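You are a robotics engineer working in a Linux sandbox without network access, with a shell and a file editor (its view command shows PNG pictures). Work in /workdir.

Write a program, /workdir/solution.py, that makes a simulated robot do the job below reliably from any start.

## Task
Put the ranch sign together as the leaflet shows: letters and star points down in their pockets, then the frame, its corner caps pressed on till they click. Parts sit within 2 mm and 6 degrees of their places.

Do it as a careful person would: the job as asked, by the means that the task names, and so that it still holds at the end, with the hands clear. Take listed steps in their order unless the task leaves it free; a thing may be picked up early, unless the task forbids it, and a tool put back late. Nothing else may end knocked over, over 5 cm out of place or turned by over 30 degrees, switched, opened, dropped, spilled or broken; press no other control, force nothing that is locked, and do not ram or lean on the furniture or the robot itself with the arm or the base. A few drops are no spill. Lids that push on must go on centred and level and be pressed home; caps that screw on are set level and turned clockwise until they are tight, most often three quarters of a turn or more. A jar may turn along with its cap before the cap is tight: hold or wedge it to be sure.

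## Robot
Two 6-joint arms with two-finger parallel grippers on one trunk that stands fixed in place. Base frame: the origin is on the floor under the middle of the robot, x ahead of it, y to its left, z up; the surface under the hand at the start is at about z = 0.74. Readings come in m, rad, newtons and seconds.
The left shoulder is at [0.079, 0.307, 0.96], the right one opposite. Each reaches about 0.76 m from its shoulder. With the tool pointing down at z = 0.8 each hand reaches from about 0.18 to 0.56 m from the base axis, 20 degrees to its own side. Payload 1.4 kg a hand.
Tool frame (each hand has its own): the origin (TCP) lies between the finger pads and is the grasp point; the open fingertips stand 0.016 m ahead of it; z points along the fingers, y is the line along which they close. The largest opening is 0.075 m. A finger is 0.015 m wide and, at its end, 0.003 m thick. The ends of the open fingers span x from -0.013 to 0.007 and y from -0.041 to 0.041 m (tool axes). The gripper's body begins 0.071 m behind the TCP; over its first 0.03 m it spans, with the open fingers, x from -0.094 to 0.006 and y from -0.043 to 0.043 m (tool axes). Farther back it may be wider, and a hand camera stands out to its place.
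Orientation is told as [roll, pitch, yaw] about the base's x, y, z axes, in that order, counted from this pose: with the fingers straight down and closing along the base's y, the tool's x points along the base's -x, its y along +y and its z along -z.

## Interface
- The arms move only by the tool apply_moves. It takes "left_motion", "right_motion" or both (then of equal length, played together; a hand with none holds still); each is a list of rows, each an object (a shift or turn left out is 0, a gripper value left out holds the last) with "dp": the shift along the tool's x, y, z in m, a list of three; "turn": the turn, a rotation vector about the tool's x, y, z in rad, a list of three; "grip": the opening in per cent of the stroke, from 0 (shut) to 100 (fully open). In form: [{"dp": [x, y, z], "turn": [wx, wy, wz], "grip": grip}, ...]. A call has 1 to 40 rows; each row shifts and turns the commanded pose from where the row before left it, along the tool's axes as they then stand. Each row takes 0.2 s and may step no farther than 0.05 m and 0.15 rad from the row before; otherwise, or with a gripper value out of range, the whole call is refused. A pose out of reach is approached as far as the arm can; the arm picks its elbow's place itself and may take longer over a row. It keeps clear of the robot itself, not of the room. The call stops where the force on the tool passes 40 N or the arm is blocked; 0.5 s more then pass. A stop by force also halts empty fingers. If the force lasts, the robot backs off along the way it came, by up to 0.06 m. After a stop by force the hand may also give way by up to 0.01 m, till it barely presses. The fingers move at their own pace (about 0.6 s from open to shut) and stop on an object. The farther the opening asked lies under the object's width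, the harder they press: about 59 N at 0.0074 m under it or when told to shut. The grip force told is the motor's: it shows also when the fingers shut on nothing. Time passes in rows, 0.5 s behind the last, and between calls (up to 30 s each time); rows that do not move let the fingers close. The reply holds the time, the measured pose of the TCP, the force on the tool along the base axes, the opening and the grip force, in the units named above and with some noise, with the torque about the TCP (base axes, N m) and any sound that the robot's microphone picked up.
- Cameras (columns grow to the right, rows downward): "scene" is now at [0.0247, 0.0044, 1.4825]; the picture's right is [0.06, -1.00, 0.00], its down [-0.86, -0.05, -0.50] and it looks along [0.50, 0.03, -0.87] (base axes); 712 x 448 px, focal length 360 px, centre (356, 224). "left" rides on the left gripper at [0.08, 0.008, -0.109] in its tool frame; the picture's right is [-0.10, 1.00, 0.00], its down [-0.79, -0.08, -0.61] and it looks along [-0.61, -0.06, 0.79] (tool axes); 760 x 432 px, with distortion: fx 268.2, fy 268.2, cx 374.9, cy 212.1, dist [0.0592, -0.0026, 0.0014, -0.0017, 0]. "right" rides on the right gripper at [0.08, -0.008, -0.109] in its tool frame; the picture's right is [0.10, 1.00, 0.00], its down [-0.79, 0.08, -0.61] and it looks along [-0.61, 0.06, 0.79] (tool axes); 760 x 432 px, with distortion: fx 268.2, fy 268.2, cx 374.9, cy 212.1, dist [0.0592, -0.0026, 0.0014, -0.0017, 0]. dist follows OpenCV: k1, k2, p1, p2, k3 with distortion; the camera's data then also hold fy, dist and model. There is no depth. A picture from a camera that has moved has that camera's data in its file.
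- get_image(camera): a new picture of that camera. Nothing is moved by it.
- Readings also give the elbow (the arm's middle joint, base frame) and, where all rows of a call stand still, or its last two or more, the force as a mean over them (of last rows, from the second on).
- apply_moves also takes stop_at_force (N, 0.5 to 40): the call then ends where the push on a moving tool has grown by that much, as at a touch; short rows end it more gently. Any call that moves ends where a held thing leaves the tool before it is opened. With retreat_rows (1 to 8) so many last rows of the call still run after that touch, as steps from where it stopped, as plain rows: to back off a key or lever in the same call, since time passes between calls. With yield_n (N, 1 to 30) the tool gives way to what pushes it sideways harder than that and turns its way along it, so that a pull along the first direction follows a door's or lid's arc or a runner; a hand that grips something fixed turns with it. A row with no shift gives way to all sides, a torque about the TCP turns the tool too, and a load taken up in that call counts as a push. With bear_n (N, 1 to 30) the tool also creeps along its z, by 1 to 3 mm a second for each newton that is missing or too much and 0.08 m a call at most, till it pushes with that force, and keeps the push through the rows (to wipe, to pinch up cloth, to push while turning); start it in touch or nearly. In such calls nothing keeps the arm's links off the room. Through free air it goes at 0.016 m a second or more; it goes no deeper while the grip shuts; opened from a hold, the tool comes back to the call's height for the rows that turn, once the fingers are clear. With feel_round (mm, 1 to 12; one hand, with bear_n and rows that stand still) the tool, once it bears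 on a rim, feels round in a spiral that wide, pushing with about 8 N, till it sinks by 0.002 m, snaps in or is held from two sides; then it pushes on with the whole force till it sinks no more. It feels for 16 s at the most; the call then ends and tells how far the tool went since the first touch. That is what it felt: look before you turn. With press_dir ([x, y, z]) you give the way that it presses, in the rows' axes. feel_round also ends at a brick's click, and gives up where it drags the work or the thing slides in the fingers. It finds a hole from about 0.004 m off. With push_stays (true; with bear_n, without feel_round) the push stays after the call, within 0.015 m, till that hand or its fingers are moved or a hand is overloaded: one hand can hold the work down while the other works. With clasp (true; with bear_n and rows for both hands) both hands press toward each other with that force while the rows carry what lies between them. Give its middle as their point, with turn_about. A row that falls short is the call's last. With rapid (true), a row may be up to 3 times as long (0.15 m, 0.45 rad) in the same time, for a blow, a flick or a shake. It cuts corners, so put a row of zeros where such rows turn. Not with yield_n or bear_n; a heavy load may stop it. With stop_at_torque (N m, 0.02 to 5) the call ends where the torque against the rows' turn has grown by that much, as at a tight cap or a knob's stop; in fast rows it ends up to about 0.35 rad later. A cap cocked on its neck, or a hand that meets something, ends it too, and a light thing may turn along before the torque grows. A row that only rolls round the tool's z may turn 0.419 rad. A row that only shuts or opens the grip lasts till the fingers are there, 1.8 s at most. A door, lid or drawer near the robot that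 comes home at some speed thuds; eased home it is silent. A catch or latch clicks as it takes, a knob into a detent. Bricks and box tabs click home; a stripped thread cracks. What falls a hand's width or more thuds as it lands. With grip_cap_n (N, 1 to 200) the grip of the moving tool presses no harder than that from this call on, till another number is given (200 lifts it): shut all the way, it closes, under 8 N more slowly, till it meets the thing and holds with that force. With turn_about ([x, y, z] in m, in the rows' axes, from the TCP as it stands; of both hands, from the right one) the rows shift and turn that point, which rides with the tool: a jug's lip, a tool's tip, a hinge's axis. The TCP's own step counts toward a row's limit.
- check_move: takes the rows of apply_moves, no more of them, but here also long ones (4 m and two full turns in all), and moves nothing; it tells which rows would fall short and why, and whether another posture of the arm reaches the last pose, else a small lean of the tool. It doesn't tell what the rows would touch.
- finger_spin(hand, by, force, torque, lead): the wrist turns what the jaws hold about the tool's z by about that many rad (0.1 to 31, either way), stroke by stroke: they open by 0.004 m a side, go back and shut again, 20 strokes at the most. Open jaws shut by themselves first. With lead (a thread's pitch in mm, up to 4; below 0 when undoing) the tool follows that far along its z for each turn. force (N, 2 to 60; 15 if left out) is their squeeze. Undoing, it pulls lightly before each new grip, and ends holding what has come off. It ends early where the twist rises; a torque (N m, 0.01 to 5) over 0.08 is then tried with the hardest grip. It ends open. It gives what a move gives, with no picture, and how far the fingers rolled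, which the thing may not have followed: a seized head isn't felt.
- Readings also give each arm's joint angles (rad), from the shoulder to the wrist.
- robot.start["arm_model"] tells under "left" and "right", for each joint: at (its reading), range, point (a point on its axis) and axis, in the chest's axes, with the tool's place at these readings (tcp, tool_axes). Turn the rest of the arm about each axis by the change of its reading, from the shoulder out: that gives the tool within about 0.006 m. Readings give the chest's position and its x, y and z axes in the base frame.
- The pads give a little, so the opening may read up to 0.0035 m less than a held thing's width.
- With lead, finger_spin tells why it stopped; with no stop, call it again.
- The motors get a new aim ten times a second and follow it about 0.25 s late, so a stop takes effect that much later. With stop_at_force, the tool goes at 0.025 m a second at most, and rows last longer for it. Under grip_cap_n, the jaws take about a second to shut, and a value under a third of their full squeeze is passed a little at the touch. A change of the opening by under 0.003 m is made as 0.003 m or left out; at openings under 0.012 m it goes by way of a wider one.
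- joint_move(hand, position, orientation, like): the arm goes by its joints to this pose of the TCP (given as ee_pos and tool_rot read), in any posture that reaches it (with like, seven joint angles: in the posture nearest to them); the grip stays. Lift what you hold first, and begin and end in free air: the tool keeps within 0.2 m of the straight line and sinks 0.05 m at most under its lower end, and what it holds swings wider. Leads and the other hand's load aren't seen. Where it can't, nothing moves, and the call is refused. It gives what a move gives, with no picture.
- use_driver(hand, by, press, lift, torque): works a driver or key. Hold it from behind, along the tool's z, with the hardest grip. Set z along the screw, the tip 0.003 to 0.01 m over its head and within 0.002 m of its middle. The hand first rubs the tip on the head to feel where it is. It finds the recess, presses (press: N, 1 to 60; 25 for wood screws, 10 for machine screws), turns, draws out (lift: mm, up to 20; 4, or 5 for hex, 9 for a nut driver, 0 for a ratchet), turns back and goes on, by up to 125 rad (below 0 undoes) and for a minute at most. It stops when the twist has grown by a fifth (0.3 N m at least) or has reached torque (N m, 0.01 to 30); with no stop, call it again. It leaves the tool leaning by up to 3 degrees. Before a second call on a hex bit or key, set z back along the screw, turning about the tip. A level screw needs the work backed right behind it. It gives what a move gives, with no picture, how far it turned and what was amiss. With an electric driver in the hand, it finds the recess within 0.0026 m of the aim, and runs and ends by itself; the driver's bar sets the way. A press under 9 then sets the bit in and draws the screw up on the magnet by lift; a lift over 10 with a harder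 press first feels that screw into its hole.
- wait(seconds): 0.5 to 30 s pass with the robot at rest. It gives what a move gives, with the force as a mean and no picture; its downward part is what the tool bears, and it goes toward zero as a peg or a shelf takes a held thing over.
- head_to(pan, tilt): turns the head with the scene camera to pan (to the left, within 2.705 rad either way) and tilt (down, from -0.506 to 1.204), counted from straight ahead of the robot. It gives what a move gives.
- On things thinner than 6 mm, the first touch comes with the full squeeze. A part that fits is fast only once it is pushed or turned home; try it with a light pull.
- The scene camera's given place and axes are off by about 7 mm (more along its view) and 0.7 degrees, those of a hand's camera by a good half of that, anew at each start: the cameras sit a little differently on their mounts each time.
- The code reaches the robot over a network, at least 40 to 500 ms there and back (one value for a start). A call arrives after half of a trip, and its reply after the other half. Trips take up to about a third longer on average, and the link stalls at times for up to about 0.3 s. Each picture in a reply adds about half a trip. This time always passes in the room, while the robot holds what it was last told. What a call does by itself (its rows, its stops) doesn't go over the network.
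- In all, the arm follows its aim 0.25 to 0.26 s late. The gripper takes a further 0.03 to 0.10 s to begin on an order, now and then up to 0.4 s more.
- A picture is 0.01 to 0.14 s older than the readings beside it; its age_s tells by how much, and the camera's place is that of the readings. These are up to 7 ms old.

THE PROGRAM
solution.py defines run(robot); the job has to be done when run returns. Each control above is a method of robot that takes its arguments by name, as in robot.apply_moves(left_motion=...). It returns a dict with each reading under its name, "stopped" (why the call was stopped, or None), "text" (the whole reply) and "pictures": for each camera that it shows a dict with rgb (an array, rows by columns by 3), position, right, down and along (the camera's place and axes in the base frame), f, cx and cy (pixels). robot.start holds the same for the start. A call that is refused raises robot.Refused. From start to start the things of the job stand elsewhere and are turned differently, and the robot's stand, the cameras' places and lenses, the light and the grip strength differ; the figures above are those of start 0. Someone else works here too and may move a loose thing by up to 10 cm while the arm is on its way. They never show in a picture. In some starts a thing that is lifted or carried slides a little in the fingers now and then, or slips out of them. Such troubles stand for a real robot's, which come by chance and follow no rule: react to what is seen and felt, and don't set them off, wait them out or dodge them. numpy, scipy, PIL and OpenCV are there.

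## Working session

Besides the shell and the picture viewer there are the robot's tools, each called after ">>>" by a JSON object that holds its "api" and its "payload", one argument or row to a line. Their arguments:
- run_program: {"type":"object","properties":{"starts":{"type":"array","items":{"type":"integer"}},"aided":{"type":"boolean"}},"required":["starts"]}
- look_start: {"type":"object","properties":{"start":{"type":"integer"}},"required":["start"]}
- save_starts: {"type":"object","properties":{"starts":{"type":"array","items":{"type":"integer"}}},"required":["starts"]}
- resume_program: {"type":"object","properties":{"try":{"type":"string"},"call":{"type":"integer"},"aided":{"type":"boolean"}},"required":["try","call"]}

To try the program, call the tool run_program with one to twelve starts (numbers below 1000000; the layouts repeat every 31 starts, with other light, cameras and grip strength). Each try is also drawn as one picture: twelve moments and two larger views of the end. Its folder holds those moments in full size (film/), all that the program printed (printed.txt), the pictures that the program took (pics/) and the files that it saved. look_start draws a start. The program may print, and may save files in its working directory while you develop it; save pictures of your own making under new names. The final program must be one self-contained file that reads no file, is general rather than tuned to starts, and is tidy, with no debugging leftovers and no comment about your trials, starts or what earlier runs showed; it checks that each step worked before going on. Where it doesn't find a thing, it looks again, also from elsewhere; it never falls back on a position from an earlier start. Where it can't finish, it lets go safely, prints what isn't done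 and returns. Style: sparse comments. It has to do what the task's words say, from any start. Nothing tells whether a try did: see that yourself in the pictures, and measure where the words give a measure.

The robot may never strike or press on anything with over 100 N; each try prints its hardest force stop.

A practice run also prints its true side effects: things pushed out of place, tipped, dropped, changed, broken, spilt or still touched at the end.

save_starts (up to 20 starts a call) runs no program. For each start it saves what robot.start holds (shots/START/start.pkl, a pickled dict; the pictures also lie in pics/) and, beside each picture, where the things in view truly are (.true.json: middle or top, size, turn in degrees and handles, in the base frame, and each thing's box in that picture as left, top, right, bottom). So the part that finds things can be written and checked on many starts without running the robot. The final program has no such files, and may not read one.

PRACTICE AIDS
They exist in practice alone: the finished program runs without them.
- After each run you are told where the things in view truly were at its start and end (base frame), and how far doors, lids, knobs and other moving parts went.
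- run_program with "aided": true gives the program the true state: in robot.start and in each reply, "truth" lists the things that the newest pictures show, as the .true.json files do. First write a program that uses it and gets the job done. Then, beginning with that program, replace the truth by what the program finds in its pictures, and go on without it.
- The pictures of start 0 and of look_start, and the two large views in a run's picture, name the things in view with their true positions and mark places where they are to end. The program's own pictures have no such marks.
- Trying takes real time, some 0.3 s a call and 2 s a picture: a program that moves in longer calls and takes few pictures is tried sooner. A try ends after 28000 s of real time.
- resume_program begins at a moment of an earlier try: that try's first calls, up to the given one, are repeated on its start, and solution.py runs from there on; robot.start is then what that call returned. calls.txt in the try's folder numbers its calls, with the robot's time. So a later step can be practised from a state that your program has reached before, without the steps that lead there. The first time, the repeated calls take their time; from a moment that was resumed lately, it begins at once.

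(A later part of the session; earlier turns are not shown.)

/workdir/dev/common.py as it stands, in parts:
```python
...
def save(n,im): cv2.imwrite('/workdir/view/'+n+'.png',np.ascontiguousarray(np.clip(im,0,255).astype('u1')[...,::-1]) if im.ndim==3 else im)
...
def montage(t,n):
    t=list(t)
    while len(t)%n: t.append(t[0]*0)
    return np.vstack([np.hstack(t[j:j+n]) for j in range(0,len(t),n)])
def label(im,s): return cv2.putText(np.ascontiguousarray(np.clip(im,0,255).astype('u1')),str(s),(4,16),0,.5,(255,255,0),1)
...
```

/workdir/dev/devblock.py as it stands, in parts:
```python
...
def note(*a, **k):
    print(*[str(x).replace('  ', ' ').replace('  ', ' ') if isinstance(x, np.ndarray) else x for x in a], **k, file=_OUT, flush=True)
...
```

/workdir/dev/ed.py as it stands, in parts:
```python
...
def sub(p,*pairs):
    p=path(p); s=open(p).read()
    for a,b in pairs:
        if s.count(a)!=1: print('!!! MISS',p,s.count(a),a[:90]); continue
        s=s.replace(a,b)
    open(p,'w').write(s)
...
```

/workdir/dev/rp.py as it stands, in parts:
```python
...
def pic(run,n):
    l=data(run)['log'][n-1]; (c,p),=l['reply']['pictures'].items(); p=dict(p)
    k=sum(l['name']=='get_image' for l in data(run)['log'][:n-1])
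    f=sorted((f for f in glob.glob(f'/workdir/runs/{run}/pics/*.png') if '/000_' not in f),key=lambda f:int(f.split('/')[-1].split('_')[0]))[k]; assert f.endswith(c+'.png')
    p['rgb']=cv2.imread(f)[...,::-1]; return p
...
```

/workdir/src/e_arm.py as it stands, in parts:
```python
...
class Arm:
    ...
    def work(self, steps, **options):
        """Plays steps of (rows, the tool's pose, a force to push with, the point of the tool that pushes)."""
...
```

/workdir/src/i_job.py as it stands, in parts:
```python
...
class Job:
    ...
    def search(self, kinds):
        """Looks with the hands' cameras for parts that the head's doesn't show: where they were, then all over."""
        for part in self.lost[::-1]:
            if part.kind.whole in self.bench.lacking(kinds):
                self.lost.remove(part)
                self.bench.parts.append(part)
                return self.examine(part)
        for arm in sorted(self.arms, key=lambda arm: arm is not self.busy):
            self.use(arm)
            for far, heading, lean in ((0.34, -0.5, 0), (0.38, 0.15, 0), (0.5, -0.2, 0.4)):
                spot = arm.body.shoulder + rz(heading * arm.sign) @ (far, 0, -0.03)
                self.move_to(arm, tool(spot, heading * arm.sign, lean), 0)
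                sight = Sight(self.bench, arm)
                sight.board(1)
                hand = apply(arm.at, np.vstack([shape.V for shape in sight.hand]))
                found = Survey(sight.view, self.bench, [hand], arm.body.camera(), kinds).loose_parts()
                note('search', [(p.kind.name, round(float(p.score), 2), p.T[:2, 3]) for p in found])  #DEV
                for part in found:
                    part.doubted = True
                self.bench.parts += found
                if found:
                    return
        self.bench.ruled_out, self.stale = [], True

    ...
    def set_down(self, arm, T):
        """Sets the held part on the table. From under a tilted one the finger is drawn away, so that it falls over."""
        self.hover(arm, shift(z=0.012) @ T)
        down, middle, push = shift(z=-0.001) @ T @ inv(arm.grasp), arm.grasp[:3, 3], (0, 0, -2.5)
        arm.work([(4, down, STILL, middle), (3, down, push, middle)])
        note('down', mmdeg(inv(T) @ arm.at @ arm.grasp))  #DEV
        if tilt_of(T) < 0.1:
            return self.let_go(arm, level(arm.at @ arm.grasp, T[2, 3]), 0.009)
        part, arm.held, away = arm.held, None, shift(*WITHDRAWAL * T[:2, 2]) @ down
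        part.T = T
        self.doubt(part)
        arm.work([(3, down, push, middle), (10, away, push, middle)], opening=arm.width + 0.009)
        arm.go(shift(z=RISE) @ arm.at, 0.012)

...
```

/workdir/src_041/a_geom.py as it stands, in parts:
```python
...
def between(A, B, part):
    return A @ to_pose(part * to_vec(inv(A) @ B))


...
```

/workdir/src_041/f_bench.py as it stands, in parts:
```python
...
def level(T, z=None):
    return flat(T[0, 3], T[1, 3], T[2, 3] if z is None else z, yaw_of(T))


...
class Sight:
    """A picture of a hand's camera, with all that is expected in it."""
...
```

```bash
cd /workdir/dev; cp ../src/i_job.py /tmp/i_job.bak; cat > e14b.py <<'E'
from ed import *
sub('i_job',("""        arm.work([(3, down, push, middle), (10, away, push, middle)], opening=arm.width + 0.009)
""","""        Sight(self.bench, arm)
        arm.work([(3, down, push, middle)], opening=arm.width + 0.009); Sight(self.bench, arm); note('open', (arm.at - down)[:3, 3] @ level(T)[:3, :3] * 1e3, end=' ')
        for s in (0.25, 0.5, 1):
            arm.work([(3, between(down, away, s), push, middle)]); Sight(self.bench, arm); note((arm.at - down)[:3, 3] @ level(T)[:3, :3] * 1e3, end=' ')
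"""))
E
PYTHONPATH=. python e14b.py; python build.py dev "stages=[1],only=[(0.6,-0.217)],until=330"; cp /tmp/i_job.bak ../src/i_job.py; grep -n "^142\|^116" -A1 ../runs/043_start236/out.txt | cut -c1-200
```

```text
2356 lines
12:116 DRAG star point right 40 [ 0.65 -0.194] [ 6.1 -4.8 20.727] #56 b0.81/102 d1.4 p0.71/165 [-3.2 2.1 -0.5] #58 p0.73/175 [-0.1 -0. -0.2] over [ 0.786 -1.035 11.125] on [-0.679 -1.438 -1.851] #60 o
13-#62 look [0.481 0.009] 18 4 True [('star point', 0.8, True)]
14:142 EXAMINE star point [ 0.601 -0.217] #68 b0.91/507 d0.5 r [(0.82, 6), (0.8, 6), (0.79, 6), (0.5, 3)] is 6 
15-148 star point right lean 28 to None #70 b0.75/169 d1.5 r [(0.84, 3), (0.84, 3), (0.83, 3), (0.53, 6)] OTHER LIE
```

>>> {"api": "resume_program", "payload": {
  "try": "043_start236",
  "call": 63
}}

```text
start 236: the program ran to its end; ended at 338 s after 101 calls; force stops 0; side effects: none; picture: runs/044_start236/film.png
truly, at the start (base frame, m): wooden r letter middle [0.59, -0.415, 0.749], turned 103.0 degrees; wooden a letter middle [0.32, 0.049, 0.749], turned -20.0 degrees; wooden n letter middle [0.702, -0.354, 0.749], turned -173.0 degrees; wooden c letter middle [0.36, -0.239, 0.749], turned 168.0 degrees; wooden h letter middle [0.363, -0.323, 0.749], turned 145.0 degrees; star point middle [0.367, -0.422, 0.751], turned 29.0 degrees; star point middle [0.468, -0.246, 0.751], turned 94.0 degrees; star point middle [0.487, -0.526, 0.751], turned -82.0 degrees; star point middle [0.784, -0.192, 0.751], turned 7.0 degrees; star point middle [0.664, -0.483, 0.751], turned -84.0 degrees; short frame rail middle [0.422, 0.257, 0.748], turned -12.0 degrees; long frame rail middle [0.527, 0.361, 0.748], turned 0.0 degrees; short frame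 rail middle [0.6, 0.48, 0.748], turned -175.0 degrees; long frame rail middle [0.451, 0.409, 0.748], turned -1.0 degrees; corner cap middle [0.551, -0.234, 0.748], turned -173.0 degrees; corner cap middle [0.744, -0.286, 0.748], turned 175.0 degrees
truly, at the end (base frame, m): wooden r letter middle [0.59, -0.415, 0.749], turned 103.0 degrees; wooden a letter middle [0.32, 0.049, 0.749], turned -20.0 degrees; wooden n letter middle [0.702, -0.354, 0.749], turned -173.0 degrees; wooden c letter middle [0.36, -0.239, 0.749], turned 168.0 degrees; wooden h letter middle [0.363, -0.323, 0.749], turned 145.0 degrees; star point middle [0.367, -0.422, 0.751], turned 29.0 degrees; star point middle [0.468, -0.246, 0.751], turned 94.0 degrees; star point middle [0.487, -0.526, 0.751], turned -82.0 degrees; star point middle [0.543, 0.0, 0.764], turned -90.0 degrees; star point middle [0.664, -0.483, 0.751], turned -84.0 degrees; short frame rail middle [0.422, 0.257, 0.748], turned -12.0 degrees; long frame rail middle [0.527, 0.361, 0.748], turned 0.0 degrees; short frame rail middle [0.6, 0.48, 0.748], turned -175.0 degrees; long frame rail middle [0.451, 0.409, 0.748], turned -1.0 degrees; corner cap middle [0.551, -0.234, 0.748], turned -173.0 degrees; corner cap middle [0.744, -0.286, 0.748], turned 175.0 degrees
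```

```bash
cd /workdir/dev; grep -v look ../runs/044_start236/out.txt | sed -E -e 's/b0\.[0-9]*\/[0-9]* (d[0-9.]+ )?//g' -e 's/p[01]\.[0-9]*\/[0-9]* \[[^]]*\] //g' -e 's/over \[[^]]*\] //g' | cut -c1-260; cat > z7.py <<'E'
from rp import *
run=sys.argv[1]; t=[]
for n in eval(sys.argv[2]):
    im=pic(run,n)['rgb'][90:270,290:470]
    t.append(label(cv2.resize(np.ascontiguousarray(im),None,fx=1.4,fy=1.4,interpolation=cv2.INTER_CUBIC),str(n)))
save('a',montage(t,int(sys.argv[3])))
E
```

```text
141 EXAMINE star point [ 0.601 -0.217] #6 #8 #10 #12 calibrated right 4
#14 r [(0.8, 6), (0.8, 6), (0.8, 6), (0.51, 3)] is 6 
160 star point right lean 28 to None #16 r [(0.85, 3), (0.85, 3), (0.85, 3), (0.61, 6)] OTHER LIE
167 star point right lean 35 to None #18 r [(0.83, 3), (0.82, 3), (0.82, 3), (0.67, 6)] #20 #23 miss [-0.8 0.8 2.1] w-2.1 w-3.7 
#28 down [-1.5 -0.5 -0.8 -0.3 0. 0.1]
#30 #32 open [-1.218 0.193 -1.164] #34 [-3.997 -0.888 -1.219] #36 [-8.495 -1.187 -1.582] #38 [-17.75 -1.58 -1.479] (resync [ 0.2 -8. -1.7 -0.2 -0.2 -0.1] )
214 EXAMINE star point [ 0.452 -0.386] #45 r [(0.75, 6), (0.74, 6), (0.73, 6), (0.54, 3)] is 6 
219 star point right lean 0 to None #47 r [(0.86, 3), (0.85, 3), (0.84, 3), (0.63, 8)] OTHER LIE
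226 star point right lean 0 to None #49 r [(0.86, 3), (0.86, 3), (0.85, 3), (0.63, 8)] #51 #54 miss [ 0.2 -0.9 -0.2] w-0.5 w-1.4 
#59 down [-1.6 0.4 -1.1 0.1 -0.3 -0.1]
276 EXAMINE star point [0.381 0.226] #75 #77 #79 #81 calibrated left 4
#83 r [(0.64, 0), (0.63, 0), (0.48, 7), (0.41, 7)] lean 0.66 24 is 0 
296 star point left lean 28 to 0 #85 #88 miss [ 0.7 0.3 -0.1] w-1.0 w-1.5 
  try 0 #93 h0.49|0.49 [-1.1 -0.3 1.6 -0.4 -0.2 0. ] end [-0.7 1.4 -1. 0.1 -0.2 0.3] HOME
#98 s0.78/178 rise 0.2   LEFT True 
#100 s0.76/152 rise 0.4 inspected star point 1 1

real 278 cpu 35 clock 337.9
```

```bash
cd /workdir/dev; grep -E "^#61" ../runs/044_start236/out.txt | cut -c1-200; python z7.py 044_start236 "[23,28,30,32,34,36,38,54,59,61,63,65,67,69]" 7
```

```text
#61 #63 open [1.889 0.018 2.104] #65 [-4.377 -0.345 3.169] #67 [-11.941 -0.347 4.187] #69 [-24.282 0.461 5.385] look [0.481 0.009] 18 4 True [('star point', 0.92, True)]
```

View /workdir/view/a.png

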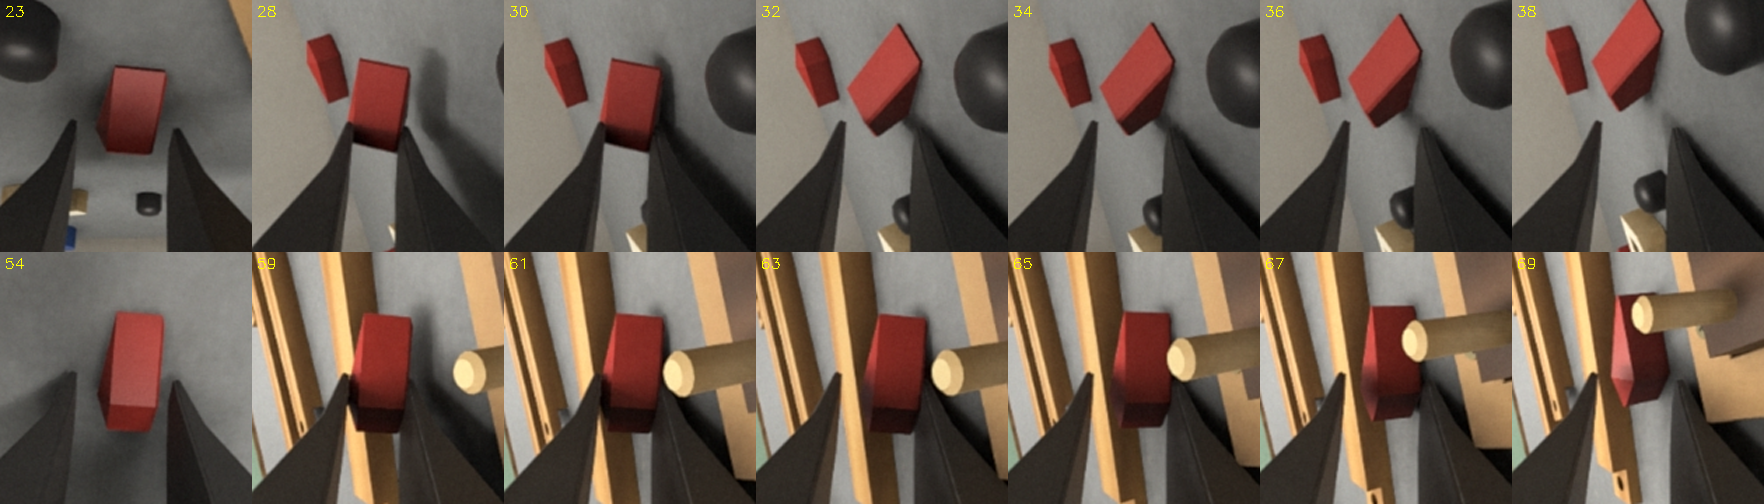

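```bash
cd /workdir; wc -l src/*.py; cat src/h_plan.py
```

```text
    98 src/a_geom.py
    72 src/b_mesh.py
   157 src/c_parts.py
   226 src/d_view.py
   331 src/e_arm.py
   274 src/f_bench.py
   225 src/g_survey.py
   393 src/h_plan.py
   463 src/i_job.py
  2239 total


# ---------------------------------------------------------------- grasps

PAD = np.array([(6.3, 15.5), (-4.5, 15.5), (-17.5, 1.6), (-52, -41), (6.3, -41)])
LEANS = (-30, -15, 0, 10, 20, 28, 35, 41, 46)
RISE, WITHDRAWAL = 0.045, 0.036


def hand_points():
    """Points on the hand (tool axes), and the way each goes as the jaws open."""
    points = []
    for z in (15.5, 12, 8, 4, 0, -6, -16, -30, -45, -60):
        back = np.interp(-z, -PAD[1:4, 1], PAD[1:4, 0])
        thick = np.interp(-z, (-15.5, 12, 54), (2.8, 7.4, 25))
        points += [(x, way * thick, z, way) for x in np.linspace(back, 6.3, 6 if z > -10 else 4) for way in (-1, 1)]
        points += [(x, 0, z, way) for x in (back, 6.3) for way in (-1, 1)]
    points += [(x, y, z, 0) for x in (-94, -45, 6) for y in (-50, 0, 50) for z in (-68, -120)]
    points += [(x, y, z, 0) for x in (66, 98) for y in (-24, 0, 24) for z in (-102, -130)]
    points += [(35, y, -125, 0) for y in (-15, 15)] + [(x, y, -185, 0) for x, y in circle(48, -44, 0, 6)]
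    points = np.array(points, float)
    return points[:, :3] * MM, np.outer(points[:, 3], (0, 0.5, 0))


HAND_POINTS, HAND_OPENS = hand_points()
BULK = np.array([(x, way * y, -125) for x, y in ((98, 24), (6, 50), (-94, 50)) for way in (-1, 1)]) * MM


class Grasp:
    """A way to hold a part: the tool's pose in the part's frame, from figures in mm and degrees."""

    def __init__(self, x, y, heading, width, cost, tip, top, lean):
        self.lean, self.width, self.cost = lean * DEG, width * MM, cost + (lean / (45 if lean > 0 else 30)) ** 2
        ahead, _, up = apply(tool((0, 0, 0), 0, self.lean), np.insert(PAD, 1, 0, 1)).T
        low = up.min()
        cut = [ahead[k - 1] + (ahead[k] - ahead[k - 1]) * (h - up[k - 1]) / (up[k] - up[k - 1])
               for h in [low + 0.55 * (top - tip)] for k in range(len(up)) if (up[k] > h) != (up[k - 1] > h)]
        self.pinch = np.array([x, y, (tip + top) / 2]) * MM
        self.T = flat(x * MM, y * MM, tip * MM, heading * DEG) @ tool((-np.mean(cut) * MM, 0, -low * MM), 0, self.lean)

    def squeezed(self, seen):
        """The part's pose in the tool's frame once the pads have centred it and turned it square."""
        ideal = inv(self.T)
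        point, turn = apply(seen, self.pinch), to_vec(seen @ self.T)[4]
        point[1] = apply(ideal, self.pinch)[1]
        return pose(ry(turn) @ ideal[:3, :3], point) @ shift(*-self.pinch)


def grasp_table(pinches, tip, top, turns=(0, 180)):
    return [Grasp(x, y, heading + turn, width, cost, tip - 2.5 * (lean > 38), top, lean)
            for x, y, heading, width, cost in pinches for turn in turns for lean in LEANS]


UPRIGHTS = [(0, 0, 90, 40, 0), (14.5, 0, 0, 52, 0.6), (-14.5, 0, 0, 52, 0.6)]
GRASPS = {kind: grasp_table(pinches, 7.5, 18) for kind, pinches in zip(LETTER_KINDS, (
    [(-1, 10, 90, 38, 0.2), (-14.5, 0, 0, 52, 0.6)],
    [(-s * 1.9, -19.8, 90 + s * 15.1, 40.5, 0.3) for s in (-1, 1)],
    UPRIGHTS, [(0, 13, 90, 40, 0.4), (0, -13, 90, 40, 0.4), (0, 0, 0, 52, 0)], UPRIGHTS))}
GRASPS[STAR] = grasp_table([(-s * 1.35, -4, 90 + s * 17.4, 20.8, 0) for s in (-1, 1)], 8, 17.5)
GRASPS[SHORT] = grasp_table([(-65, 0, 0, 22, 0), (-40, 0, 0, 22, 0.5)], 5.5, 16, [0])
GRASPS[LONG] = grasp_table([(-110, 0, 0, 22, 0), (-85, 0, 0, 22, 0.5)], 5.5, 16, [0])
GRASPS[CAP] = grasp_table([(0, 0, 0, 19.8, 0)], 5.5, 12, [0])
GRASPS.update({lie: grasp_table([(0, y, heading, np.ptp(lie.outline[:, 0]) / MM, 0) for y, heading in lie.pinches],
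                                7, 17, [0]) for lie in TUMBLED})


def rolled(lie):
    """A tumbled part's pose when it is held past its balance, with its edge or the finger under it just down."""
    R = ry(-62 * DEG)
    return pose(R, (0.012, 0, -(np.vstack([lie.shape.V, (lie.outline[:, 0].min() - 0.004, 0, 0.007)]) @ R[2]).min()))


class Entry:
    """A way into a pocket: tilted, one corner first, which then slides against its walls (mm and degrees).

    The part rises from that corner steeply in the direction across, and gently in the direction along.
    """

    def __init__(self, corner, across, along, steep=10, off=3.5):
        self.point, self.across, self.along = (np.array([*v, 0.0]) for v in (np.array(corner) * MM, across, along))
        slope = (steep * self.across + 4 * self.along) * DEG
        self.tilt, self.off = np.array([slope[1], -slope[0], 0]), off * MM
        self.hover, self.cost = self.pose(1, 1, 14, 1), 0
        self.stations = np.array([self.pose(1, 1, -1, 1), np.eye(4)])

    def pose(self, across, along, height, tilt, yaw=0.0):
        """The part's pose in its place's frame; height is the corner's, above the board's face."""
        spot = self.point + self.off * (across * self.across + along * self.along) + (0, 0, (POCKET + height) * MM)
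        return to_pose(np.r_[spot, tilt * self.tilt + (0, 0, yaw * DEG)]) @ shift(*-self.point)


class Threading:
    """A way onto a pin, for the hole whose mouth is at this point of the part (mm and degrees).

    The part comes down pitched, so that the pin's edge dips into the hole and stops it as it slides on.
    """

    def __init__(self, x, z, top, pitch, bank=0):
        self.point, self.top, self.pitch, self.bank = np.array([x, 0, z]) * MM, top * MM, pitch * DEG, bank * DEG
        self.depth, self.way = top - z if abs(bank) <= 5 else 5, np.sign(pitch)
        self.hover, self.cost = self.pose(-3.5, 0, 10, 1), abs(bank) / 4 + (abs(bank) > 5)
        self.stations = np.array([self.pose(0, 0, 0, 1), self.pose(0, 0, -self.depth, 0)])

    def pose(self, x, y, height, tilt, yaw=0.0):
        """The part's pose in its place's frame; height is the mouth's, above the pin's top."""
        spot = (self.point[0] + self.way * x * MM, y * MM, self.top + height * MM)
        return pose(rz(yaw) @ ry(-tilt * self.pitch) @ rx(self.bank), spot) @ shift(*-self.point)


def corner_entries(x, y, signs=((-1, -1), (-1, 1), (1, -1), (1, 1))):
    return [Entry((a * x, b * y), (-a, 0), (0, -b)) for a, b in signs]


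BANKS = (0, 3, -3, 5, -5, 9, -9, 13, -13, 17, -17)
ENTRIES = dict(zip(LETTER_KINDS, (
    corner_entries(20, 26, [(-1, -1), (-1, 1)]) + corner_entries(18, 19, [(1, 1)]),
    [Entry((a * x, -26 * b), (-0.966 * a, -0.26), (-0.26 * a * b, 0.966 * b))
     for a in (-1, 1) for x, b in ((21, 1), (7, -1))],
    corner_entries(20, 26, [(-1, -1), (1, 1)]), corner_entries(20, 18), corner_entries(20, 26))))
ENTRIES[STAR] = [Entry((0, -23.25), (0, 1), (0, 0), 12, 7)]
ENTRIES[SHORT] = [Threading(-103, 0, PIN_TOP, 8, bank) for bank in BANKS]
ENTRIES[LONG] = [Threading(-149, 8, PIN_TOP, 8, bank) for bank in BANKS]
ENTRIES[CAP] = [Threading(0, 0, PIN_TOP - 16, pitch) for pitch in (13, -13)]


# ---------------------------------------------------------------- routes

def room(blocks, T, opening):
    """The hand's clearance at each of these tool poses; what isn't a fingertip is held to a wider berth."""
    X = (HAND_POINTS + HAND_OPENS * np.reshape(opening, (-1, 1, 1))) @ T[:, :3, :3].transpose(0, 2, 1)
    X = X + T[:, None, :3, 3]
    gap, low, high = X[..., 2] - TABLE_Z + 0.002, X.min(1) - 0.02, X.max(1) + 0.02
    for block in blocks:
        near = ((low < (*block.corners.max(0), block.top)) & (high > (*block.corners.min(0), 0))).all(1)
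        gap[near] = np.minimum(gap[near], block.gap(X[near]))
    return (gap - 0.004 * (HAND_POINTS[:, 2] < -0.02)).min(1)


def crowding(gap):
    return np.where(gap < -0.001, np.inf, 2 * np.maximum(1 - gap / 0.004, 0) ** 2)


def strain(arm, T, spare=0.007):
    """What it costs the arm to work at these tool poses; infinite where it can't."""
    behind = (T[..., 0, :3] @ BULK.T).min(-1) + T[..., 0, 3]
    cost = np.maximum((0.21 - behind) / 0.018, 0) ** 2
    for lift in (0, 0.03):
        q, slack = arm.body.rough(shift(z=lift) @ T)
        margin = np.minimum(q - JOINT_LOW, JOINT_HIGH - q).min(-1)
        stretch = np.maximum(1 - slack / 0.04, 0) ** 2 + 5 * np.maximum(1 - slack / 0.02, 0) ** 2
        cost = cost + np.where((slack < spare) | (margin < 0.05), np.inf, stretch + np.maximum(1 - margin / 0.25, 0) ** 2)
    return 0.75 * cost


def rim_of(kind):
    P = hull(kind.outline)
    return np.vstack([np.linspace(a, b, 2 + int(norm(b - a) / 0.012)) for a, b in zip(P, np.roll(P, 1, 0))])


class Move:
    """One carry of a part: to its place, by one of the entries, or (with no place) to a spot on the way."""

    def __init__(self, part, arm, grasp, start, skew, end, place=None, entries=()):
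        self.part, self.arm, self.grasp, self.start, self.skew = part, arm, grasp, start, skew
        self.end, self.place, self.entries, self.hold = end, place, entries, skew @ grasp.T


class Planner:
    """Weighs all ways to bring a part to a place, directly or set down between for another grasp."""

    RELAY, YAWS = 1.5, 18

    def __init__(self, bench, arms, part, sour):
        self.bench, self.part, self.kind, self.blocks = bench, part, part.kind, bench.blocks(part)
        self.holds = [(arm, grasp) for arm in arms for grasp in GRASPS[part.kind]]
        self.arms, self.tools = arms, np.array([grasp.T for _, grasp in self.holds])
        self.widths = np.array([grasp.width for _, grasp in self.holds])
        self.own = np.array([grasp.cost + sour[arm, grasp] for arm, grasp in self.holds])
        self.starts = list(product(twins(part.kind, part.T), self.skews()))
        poses = np.array([T @ skew for T, skew in self.starts])
        self.taking = np.minimum(self.costs(poses, 0.008), self.costs(poses, 0.004) + 3)
        self.taking += [8 * (tilt_of(skew) > 0) + 20 * tilt_of(skew) for _, skew in self.starts]
        if part.kind not in TUMBLED:
            self.ends = [(place, T) for place in bench.open_places(part.kind)
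                         for T in twins(part.kind, bench.goal(part.kind, place))]
            self.entering = self.entry_costs()
            self.placing = self.entering.min((1, 2))

    def skews(self):
        """A far rail may be taken with the hand rolled about it; on a pin it follows the pads only a little."""
        angles = (0,) if self.kind not in RAILS else (0, 4, -4) if self.bench.pinned(self.part) else BANKS
        return [shift(z=0.011) @ pose(rx(angle * DEG)) @ shift(z=-0.011) for angle in angles]

    def costs(self, poses, spare=None):
        """The cost of each hold with the part at each pose; with spare, also of the room round the open hand."""
        T = poses.reshape(-1, 4, 4) @ self.tools[:, None]
        cost = np.vstack([strain(arm, half) for arm, half in zip(self.arms, np.split(T, len(self.arms)))])
        if spare is not None:
            h, k = np.nonzero(np.isfinite(cost))
            cost[h, k] += crowding(room(self.blocks, T[h, k], self.widths[h] + spare))
        return cost.reshape(-1, *poses.shape[:-2])

    def entry_costs(self):
        entries, placed = ENTRIES[self.kind], self.bench.placed(self.kind)
        poses = np.array([[T @ entry.stations for entry in entries] for _, T in self.ends])
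        cost = np.maximum(self.costs(poses[:, :, 0], 0), self.costs(poses[:, :, 1], 0.003))
        cost += np.array([entry.cost for entry in entries])
        cost += np.array([(grasp.lean / (32 * DEG)) ** 2 for _, grasp in self.holds])[:, None, None]
        if self.kind is STAR and placed:
            cost += np.array([2.0 * all((place + k) % 5 not in placed for k in (-1, 1)) for place, _ in self.ends])[:, None]
        return cost

    def spots(self):
        """Poses on bare table or board, and how unhandy each is."""
        B, cell = self.bench.board, 0.002
        free = np.zeros((500, 700), np.uint8)

        def cells(X):
            return np.round(outline_at(X, inv(B)) / cell + (350, 250)).astype(np.int32)

        def paint(corners, value):
            cv2.fillConvexPoly(free, cells(corners), value)

        for outline, value in ((TABLE, 1), (box(0.179, 0.133), 0), (box(0.160, 0.114), 1)):
            paint(outline_at(outline, B), value)
        for kind in LETTER_KINDS + [STAR]:
            for T in kind.places:
                paint(hull(outline_at(kind.outline, B @ T)), 0)
        for block in self.blocks[2:]:
            paint(block.corners, 0)
        paint(box(0.21, 1), 0)
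        free = cv2.distanceTransform(free, cv2.DIST_L2, 3) * cell
        grid = np.mgrid[-380:381:40, -180:141:40].reshape(2, -1).T * MM
        middles = [xy for xy in outline_at(grid, B) if free[tuple(cells(xy)[::-1])] > 0.025]
        turns = np.array([pose(rz(yaw_of(B) + 2 * np.pi * k / self.YAWS)) for k in range(self.YAWS)])
        poses = np.array([shift(*xy, self.bench.floor(xy)) @ turns for xy in middles])
        at = cells(rim_of(self.kind) @ poses[..., :2, :2].swapaxes(-1, -2) + poses[..., None, :2, 3])
        gap = free[at[..., 1].clip(0, 499), at[..., 0].clip(0, 699)].min(-1)
        away = np.linalg.norm(poses[..., :2, 3] - B[:2, 3], axis=-1)
        murky = (self.kind.whole is CAP) & (poses[..., 2, 3] > TABLE_Z)
        return poses, np.where(gap < 0.012, np.inf, 2 * np.maximum(1 - gap / 0.028, 0) ** 2 + 2 * away + 3 * murky)

    def refuge(self, first, attitude=np.eye(4)):
        """The best hold, given a first cost for each, and the pose to let the part go in with it; or None."""
        poses, unhandy = self.spots()
        far = np.min([np.linalg.norm((poses[..., :3, 3] - arm.body.shoulder)[..., :2], axis=-1) for arm in self.arms], 0)
        poses = poses @ attitude
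        cost = self.costs(poses) + unhandy + 30 * np.maximum(np.abs(far - 0.38) - 0.06, 0) + first[:, None, None]
        order = np.argsort(cost, None)[:np.isfinite(cost).sum()]
        for k in range(0, min(len(order), 6000), 300):
            h, spot, yaw = np.unravel_index(order[k:k + 300], cost.shape)
            T = poses[spot, yaw] @ self.tools[h]
            clear = T.copy()
            clear[:, :2, 3] += WITHDRAWAL * poses[spot, yaw][:, :2, 2]
            gaps = np.minimum(*(room(self.blocks, U, self.widths[h] + 0.008) for U in (T, clear)))
            total = cost[h, spot, yaw] + crowding(gaps)
            if np.isfinite(total.min()):
                return h[total.argmin()], poses[spot, yaw][total.argmin()]

    def relay(self):
        """The cheapest start of a route by way of one or two spots: (cost, hold, spot's pose)."""
        poses, unhandy = self.spots()
        cost = self.costs(poses) + unhandy / 2
        checked, copies = np.zeros(cost.shape, bool), round(2 * np.pi / self.kind.period) if self.kind.period else self.YAWS
        first = self.own + self.taking.min(1) + self.RELAY

        def onward(rest):
            best = (cost + (self.own + rest)[:, None, None]).min(0)
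            return np.tile(best.reshape(len(poses), copies, -1).min(1), copies)

        for _ in range(30):
            twice = (cost + onward(self.placing)).min((1, 2)) + 2 * self.RELAY
            total = cost + onward(np.minimum(self.placing, twice)) + first[:, None, None]
            h, spot, yaw = np.unravel_index(total.argmin(), total.shape)
            if checked[h, spot, yaw] or not np.isfinite(total[h, spot, yaw]):
                break
            hs, yaws = np.nonzero(np.isfinite(cost[:, spot]))
            cost[hs, spot, yaws] += crowding(room(self.blocks, poses[spot, yaws] @ self.tools[hs], self.widths[hs] + 0.008))
            checked[:, spot] = True
        return total[h, spot, yaw] if checked[h, spot, yaw] else np.inf, h, poses[spot, yaw]

    def move(self, hold, *end):
        return Move(self.part, *self.holds[hold], *self.starts[self.taking[hold].argmin()], *end)

    def best(self):
        self.total = 0  #DEV
        if self.kind in TUMBLED:
            way = self.refuge(self.own + self.taking.min(1), rolled(self.kind))
            return way and self.move(*way)
        if not np.isfinite(self.taking.min() + self.placing.min()):
            return None
        direct = self.own + self.taking.min(1) + self.placing
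        h = direct.argmin()
        self.total = direct[h]  #DEV
        if direct[h] > (self.own + self.taking.min(1)).min() + (self.own + self.placing).min() + self.RELAY + 0.3:
            cost, hold, spot = self.relay()
            if cost < direct[h]:
                self.total = cost  #DEV
                return self.move(hold, spot)
        if not np.isfinite(direct[h]):
            return None
        k = self.entering[h].min(1).argmin()
        costs = self.entering[h, k]
        entries = [ENTRIES[self.kind][e] for e in np.argsort(costs) if costs[e] < costs.min() + 0.6]
        place, end = self.ends[k]
        return self.move(h, end, place, entries)


def hidden(blocks, arm, T, point):
    """Whether something tall stands between the hand's camera and a point."""
    X = np.linspace((T @ arm.body.lens)[:3, 3], point, 16)
    return any(block.gap(X).min() < 0.004 for block in blocks if block.top > CEILING)


class Drag:
    """A stroke that draws a part along, with the back of a shut fingertip laid over its far edge.

    A flat finger meets a ridge first; the part then rocks till that edge bears.
    """

    WEDGE = 9.4 * DEG

    def __init__(self, part, arm, heading, length, lean, side, beyond):
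        self.part, self.arm, self.out, self.stroke = part, arm, rz(heading)[:, 0], shift(*-length * rz(heading)[:, 0])
        kind, slope = part.kind, np.tan(np.pi / 2 - lean - self.WEDGE)
        ridges = np.linspace(*kind.shape.V[kind.shape.edges[:, :2].T], 17).reshape(-1, 3)
        ahead, aside, up = ((ridges - kind.hub) @ part.T[:3, :3].T @ rz(heading)).T
        k = np.argmax(up + slope * ahead - 0.08 * np.abs(aside))
        edge = np.argmax(up + max(slope, 0.7) * ahead - 0.08 * np.abs(aside) - (np.abs(aside - aside[k]) > 0.004))
        tip = max(ahead[edge] - ahead[k] + beyond, 0.0035) * (self.out - (0, 0, slope))
        self.touch, self.point = ridges[k], np.array([-1.4, 2.8 * side, 15.5]) * MM
        self.hand = tool(tip, heading + side * np.pi / 2, 0, -side * lean) @ shift(*-self.point)
        bearing = ridges[edge] - np.outer((0.4, 0.5, 0.6, 0.75), up[edge] * self.out @ part.T[:3, :3])
        tips = (Block(kind.outline, 0).beside(bearing) > 0).sum()
        self.cost = (lean / (35 * DEG)) ** 2 + (aside[k] / 0.008) ** 2 + 2 * tips + 600 * (0.006 - beyond)

    @property
    def start(self):
        return shift(*apply(self.part.T, self.touch)) @ self.hand


def best_drag(bench, arms, part):
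    """The stroke that best brings a part within reach and into the open, or None."""
    blocks, ways, middle = bench.blocks(part), [], part.T[:3, 3]
    rim, table = np.insert(rim_of(part.kind), 2, 0.002, 1), Block(outline_at(TABLE, bench.board), 0)
    for heading, length in product(np.arange(0, 360, 10) * DEG, (0.05, 0.028)):
        path = np.array([shift(*-s * rz(heading)[:, 0]) for s in np.linspace(0, length, 5)])
        X = np.array([apply(T @ part.T, rim) for T in path])
        gaps = np.min([block.gap(X).min(1) for block in blocks if block.top > middle[2]], 0)
        if gaps.min() < min(gaps[0], 0.002) - MM or table.beside(X[-1]).max() > -0.01:
            continue
        if len({bench.floor(apply(T, middle)) for T in path}) > 1:
            continue
        for arm in arms:
            way = (middle - arm.body.shoulder)[:2]
            if way @ rz(heading)[:2, 0] < norm(way) - max(2 * (0.78 - norm(way)), 0.1):
                continue
            far = norm((apply(path[-1], middle) - arm.body.shoulder)[:2])
            cost = 3 * max(1 - gaps[-1] / 0.025, 0) ** 2 + 100 * max(far - 0.5, 0) + 20 * (0.05 - length)
            for lean, side, beyond in product((30, 40, 47, 52, 56, 60, 63, 66), (-1, 1), (6, 3.5, -15)):
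                drag = Drag(part, arm, heading, length, lean * DEG, side, beyond * MM)
                effort = strain(arm, path @ drag.start, 0.001).max()
                if np.isfinite(effort):
                    ways.append((cost + effort + drag.cost + crowding(room(blocks, path @ drag.start, 0).min())
                                 + 2 * hidden(blocks, arm, drag.start, middle), drag))
    cost, drag = min(ways, key=lambda way: way[0], default=(np.inf, None))
    return drag if np.isfinite(cost) else None


def best_press(bench, arms, part):
    """An arm and a way to set its shut fingertips on a rail's higher end, or None."""
    x, blocks, ways = np.sign(part.T[2, 0]) * (part.kind.radius / MM - 40), bench.blocks(part), []
    for arm, heading, lean in product(arms, range(0, 360, 30), (0, 10, 20, 30, 40)):
        press = Grasp(x, 0, heading, 0, 0, 16, 17, lean)
        T = part.T @ press.T
        ways.append((press.cost + strain(arm, T) + crowding(room(blocks, T[None], 0)[0]), arm, press))
    cost, *way = min(ways, key=lambda way: way[0])
    return way if np.isfinite(cost) else None


def viewpoint(bench, arms, busy, point, used=()):
    """An arm and a tool pose from which its camera looks aslant at a point, not from the sides used before."""
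    ways, blocks = [], bench.blocks()
    for arm, turn, lean, back in product(arms, (0, 0.8, -0.8), (0, 20, 35, 45, 55), (0.075, 0.125)):
        way = point - arm.body.shoulder
        T = tool(point, np.arctan2(way[1], way[0]) + turn, lean * DEG) @ shift(0.02, 0, -back)
        cost = strain(arm, T) + crowding(room(blocks, T[None], STROKE)[0] - 0.01) + 4 * hidden(blocks, arm, T, point)
        cost += abs(turn) + abs(lean - 20) / 30 + 25 * back + 3 * (arm is not busy)
        ways.append((cost + 4 * any(norm(to_vec(inv(T) @ U)[3:]) < 0.6 for U in used), arm, T))
    cost, arm, T = min(ways, key=lambda way: way[0])
    if not np.isfinite(cost):
        raise Trouble("no hand gets a view of the part")
    return arm, T
```

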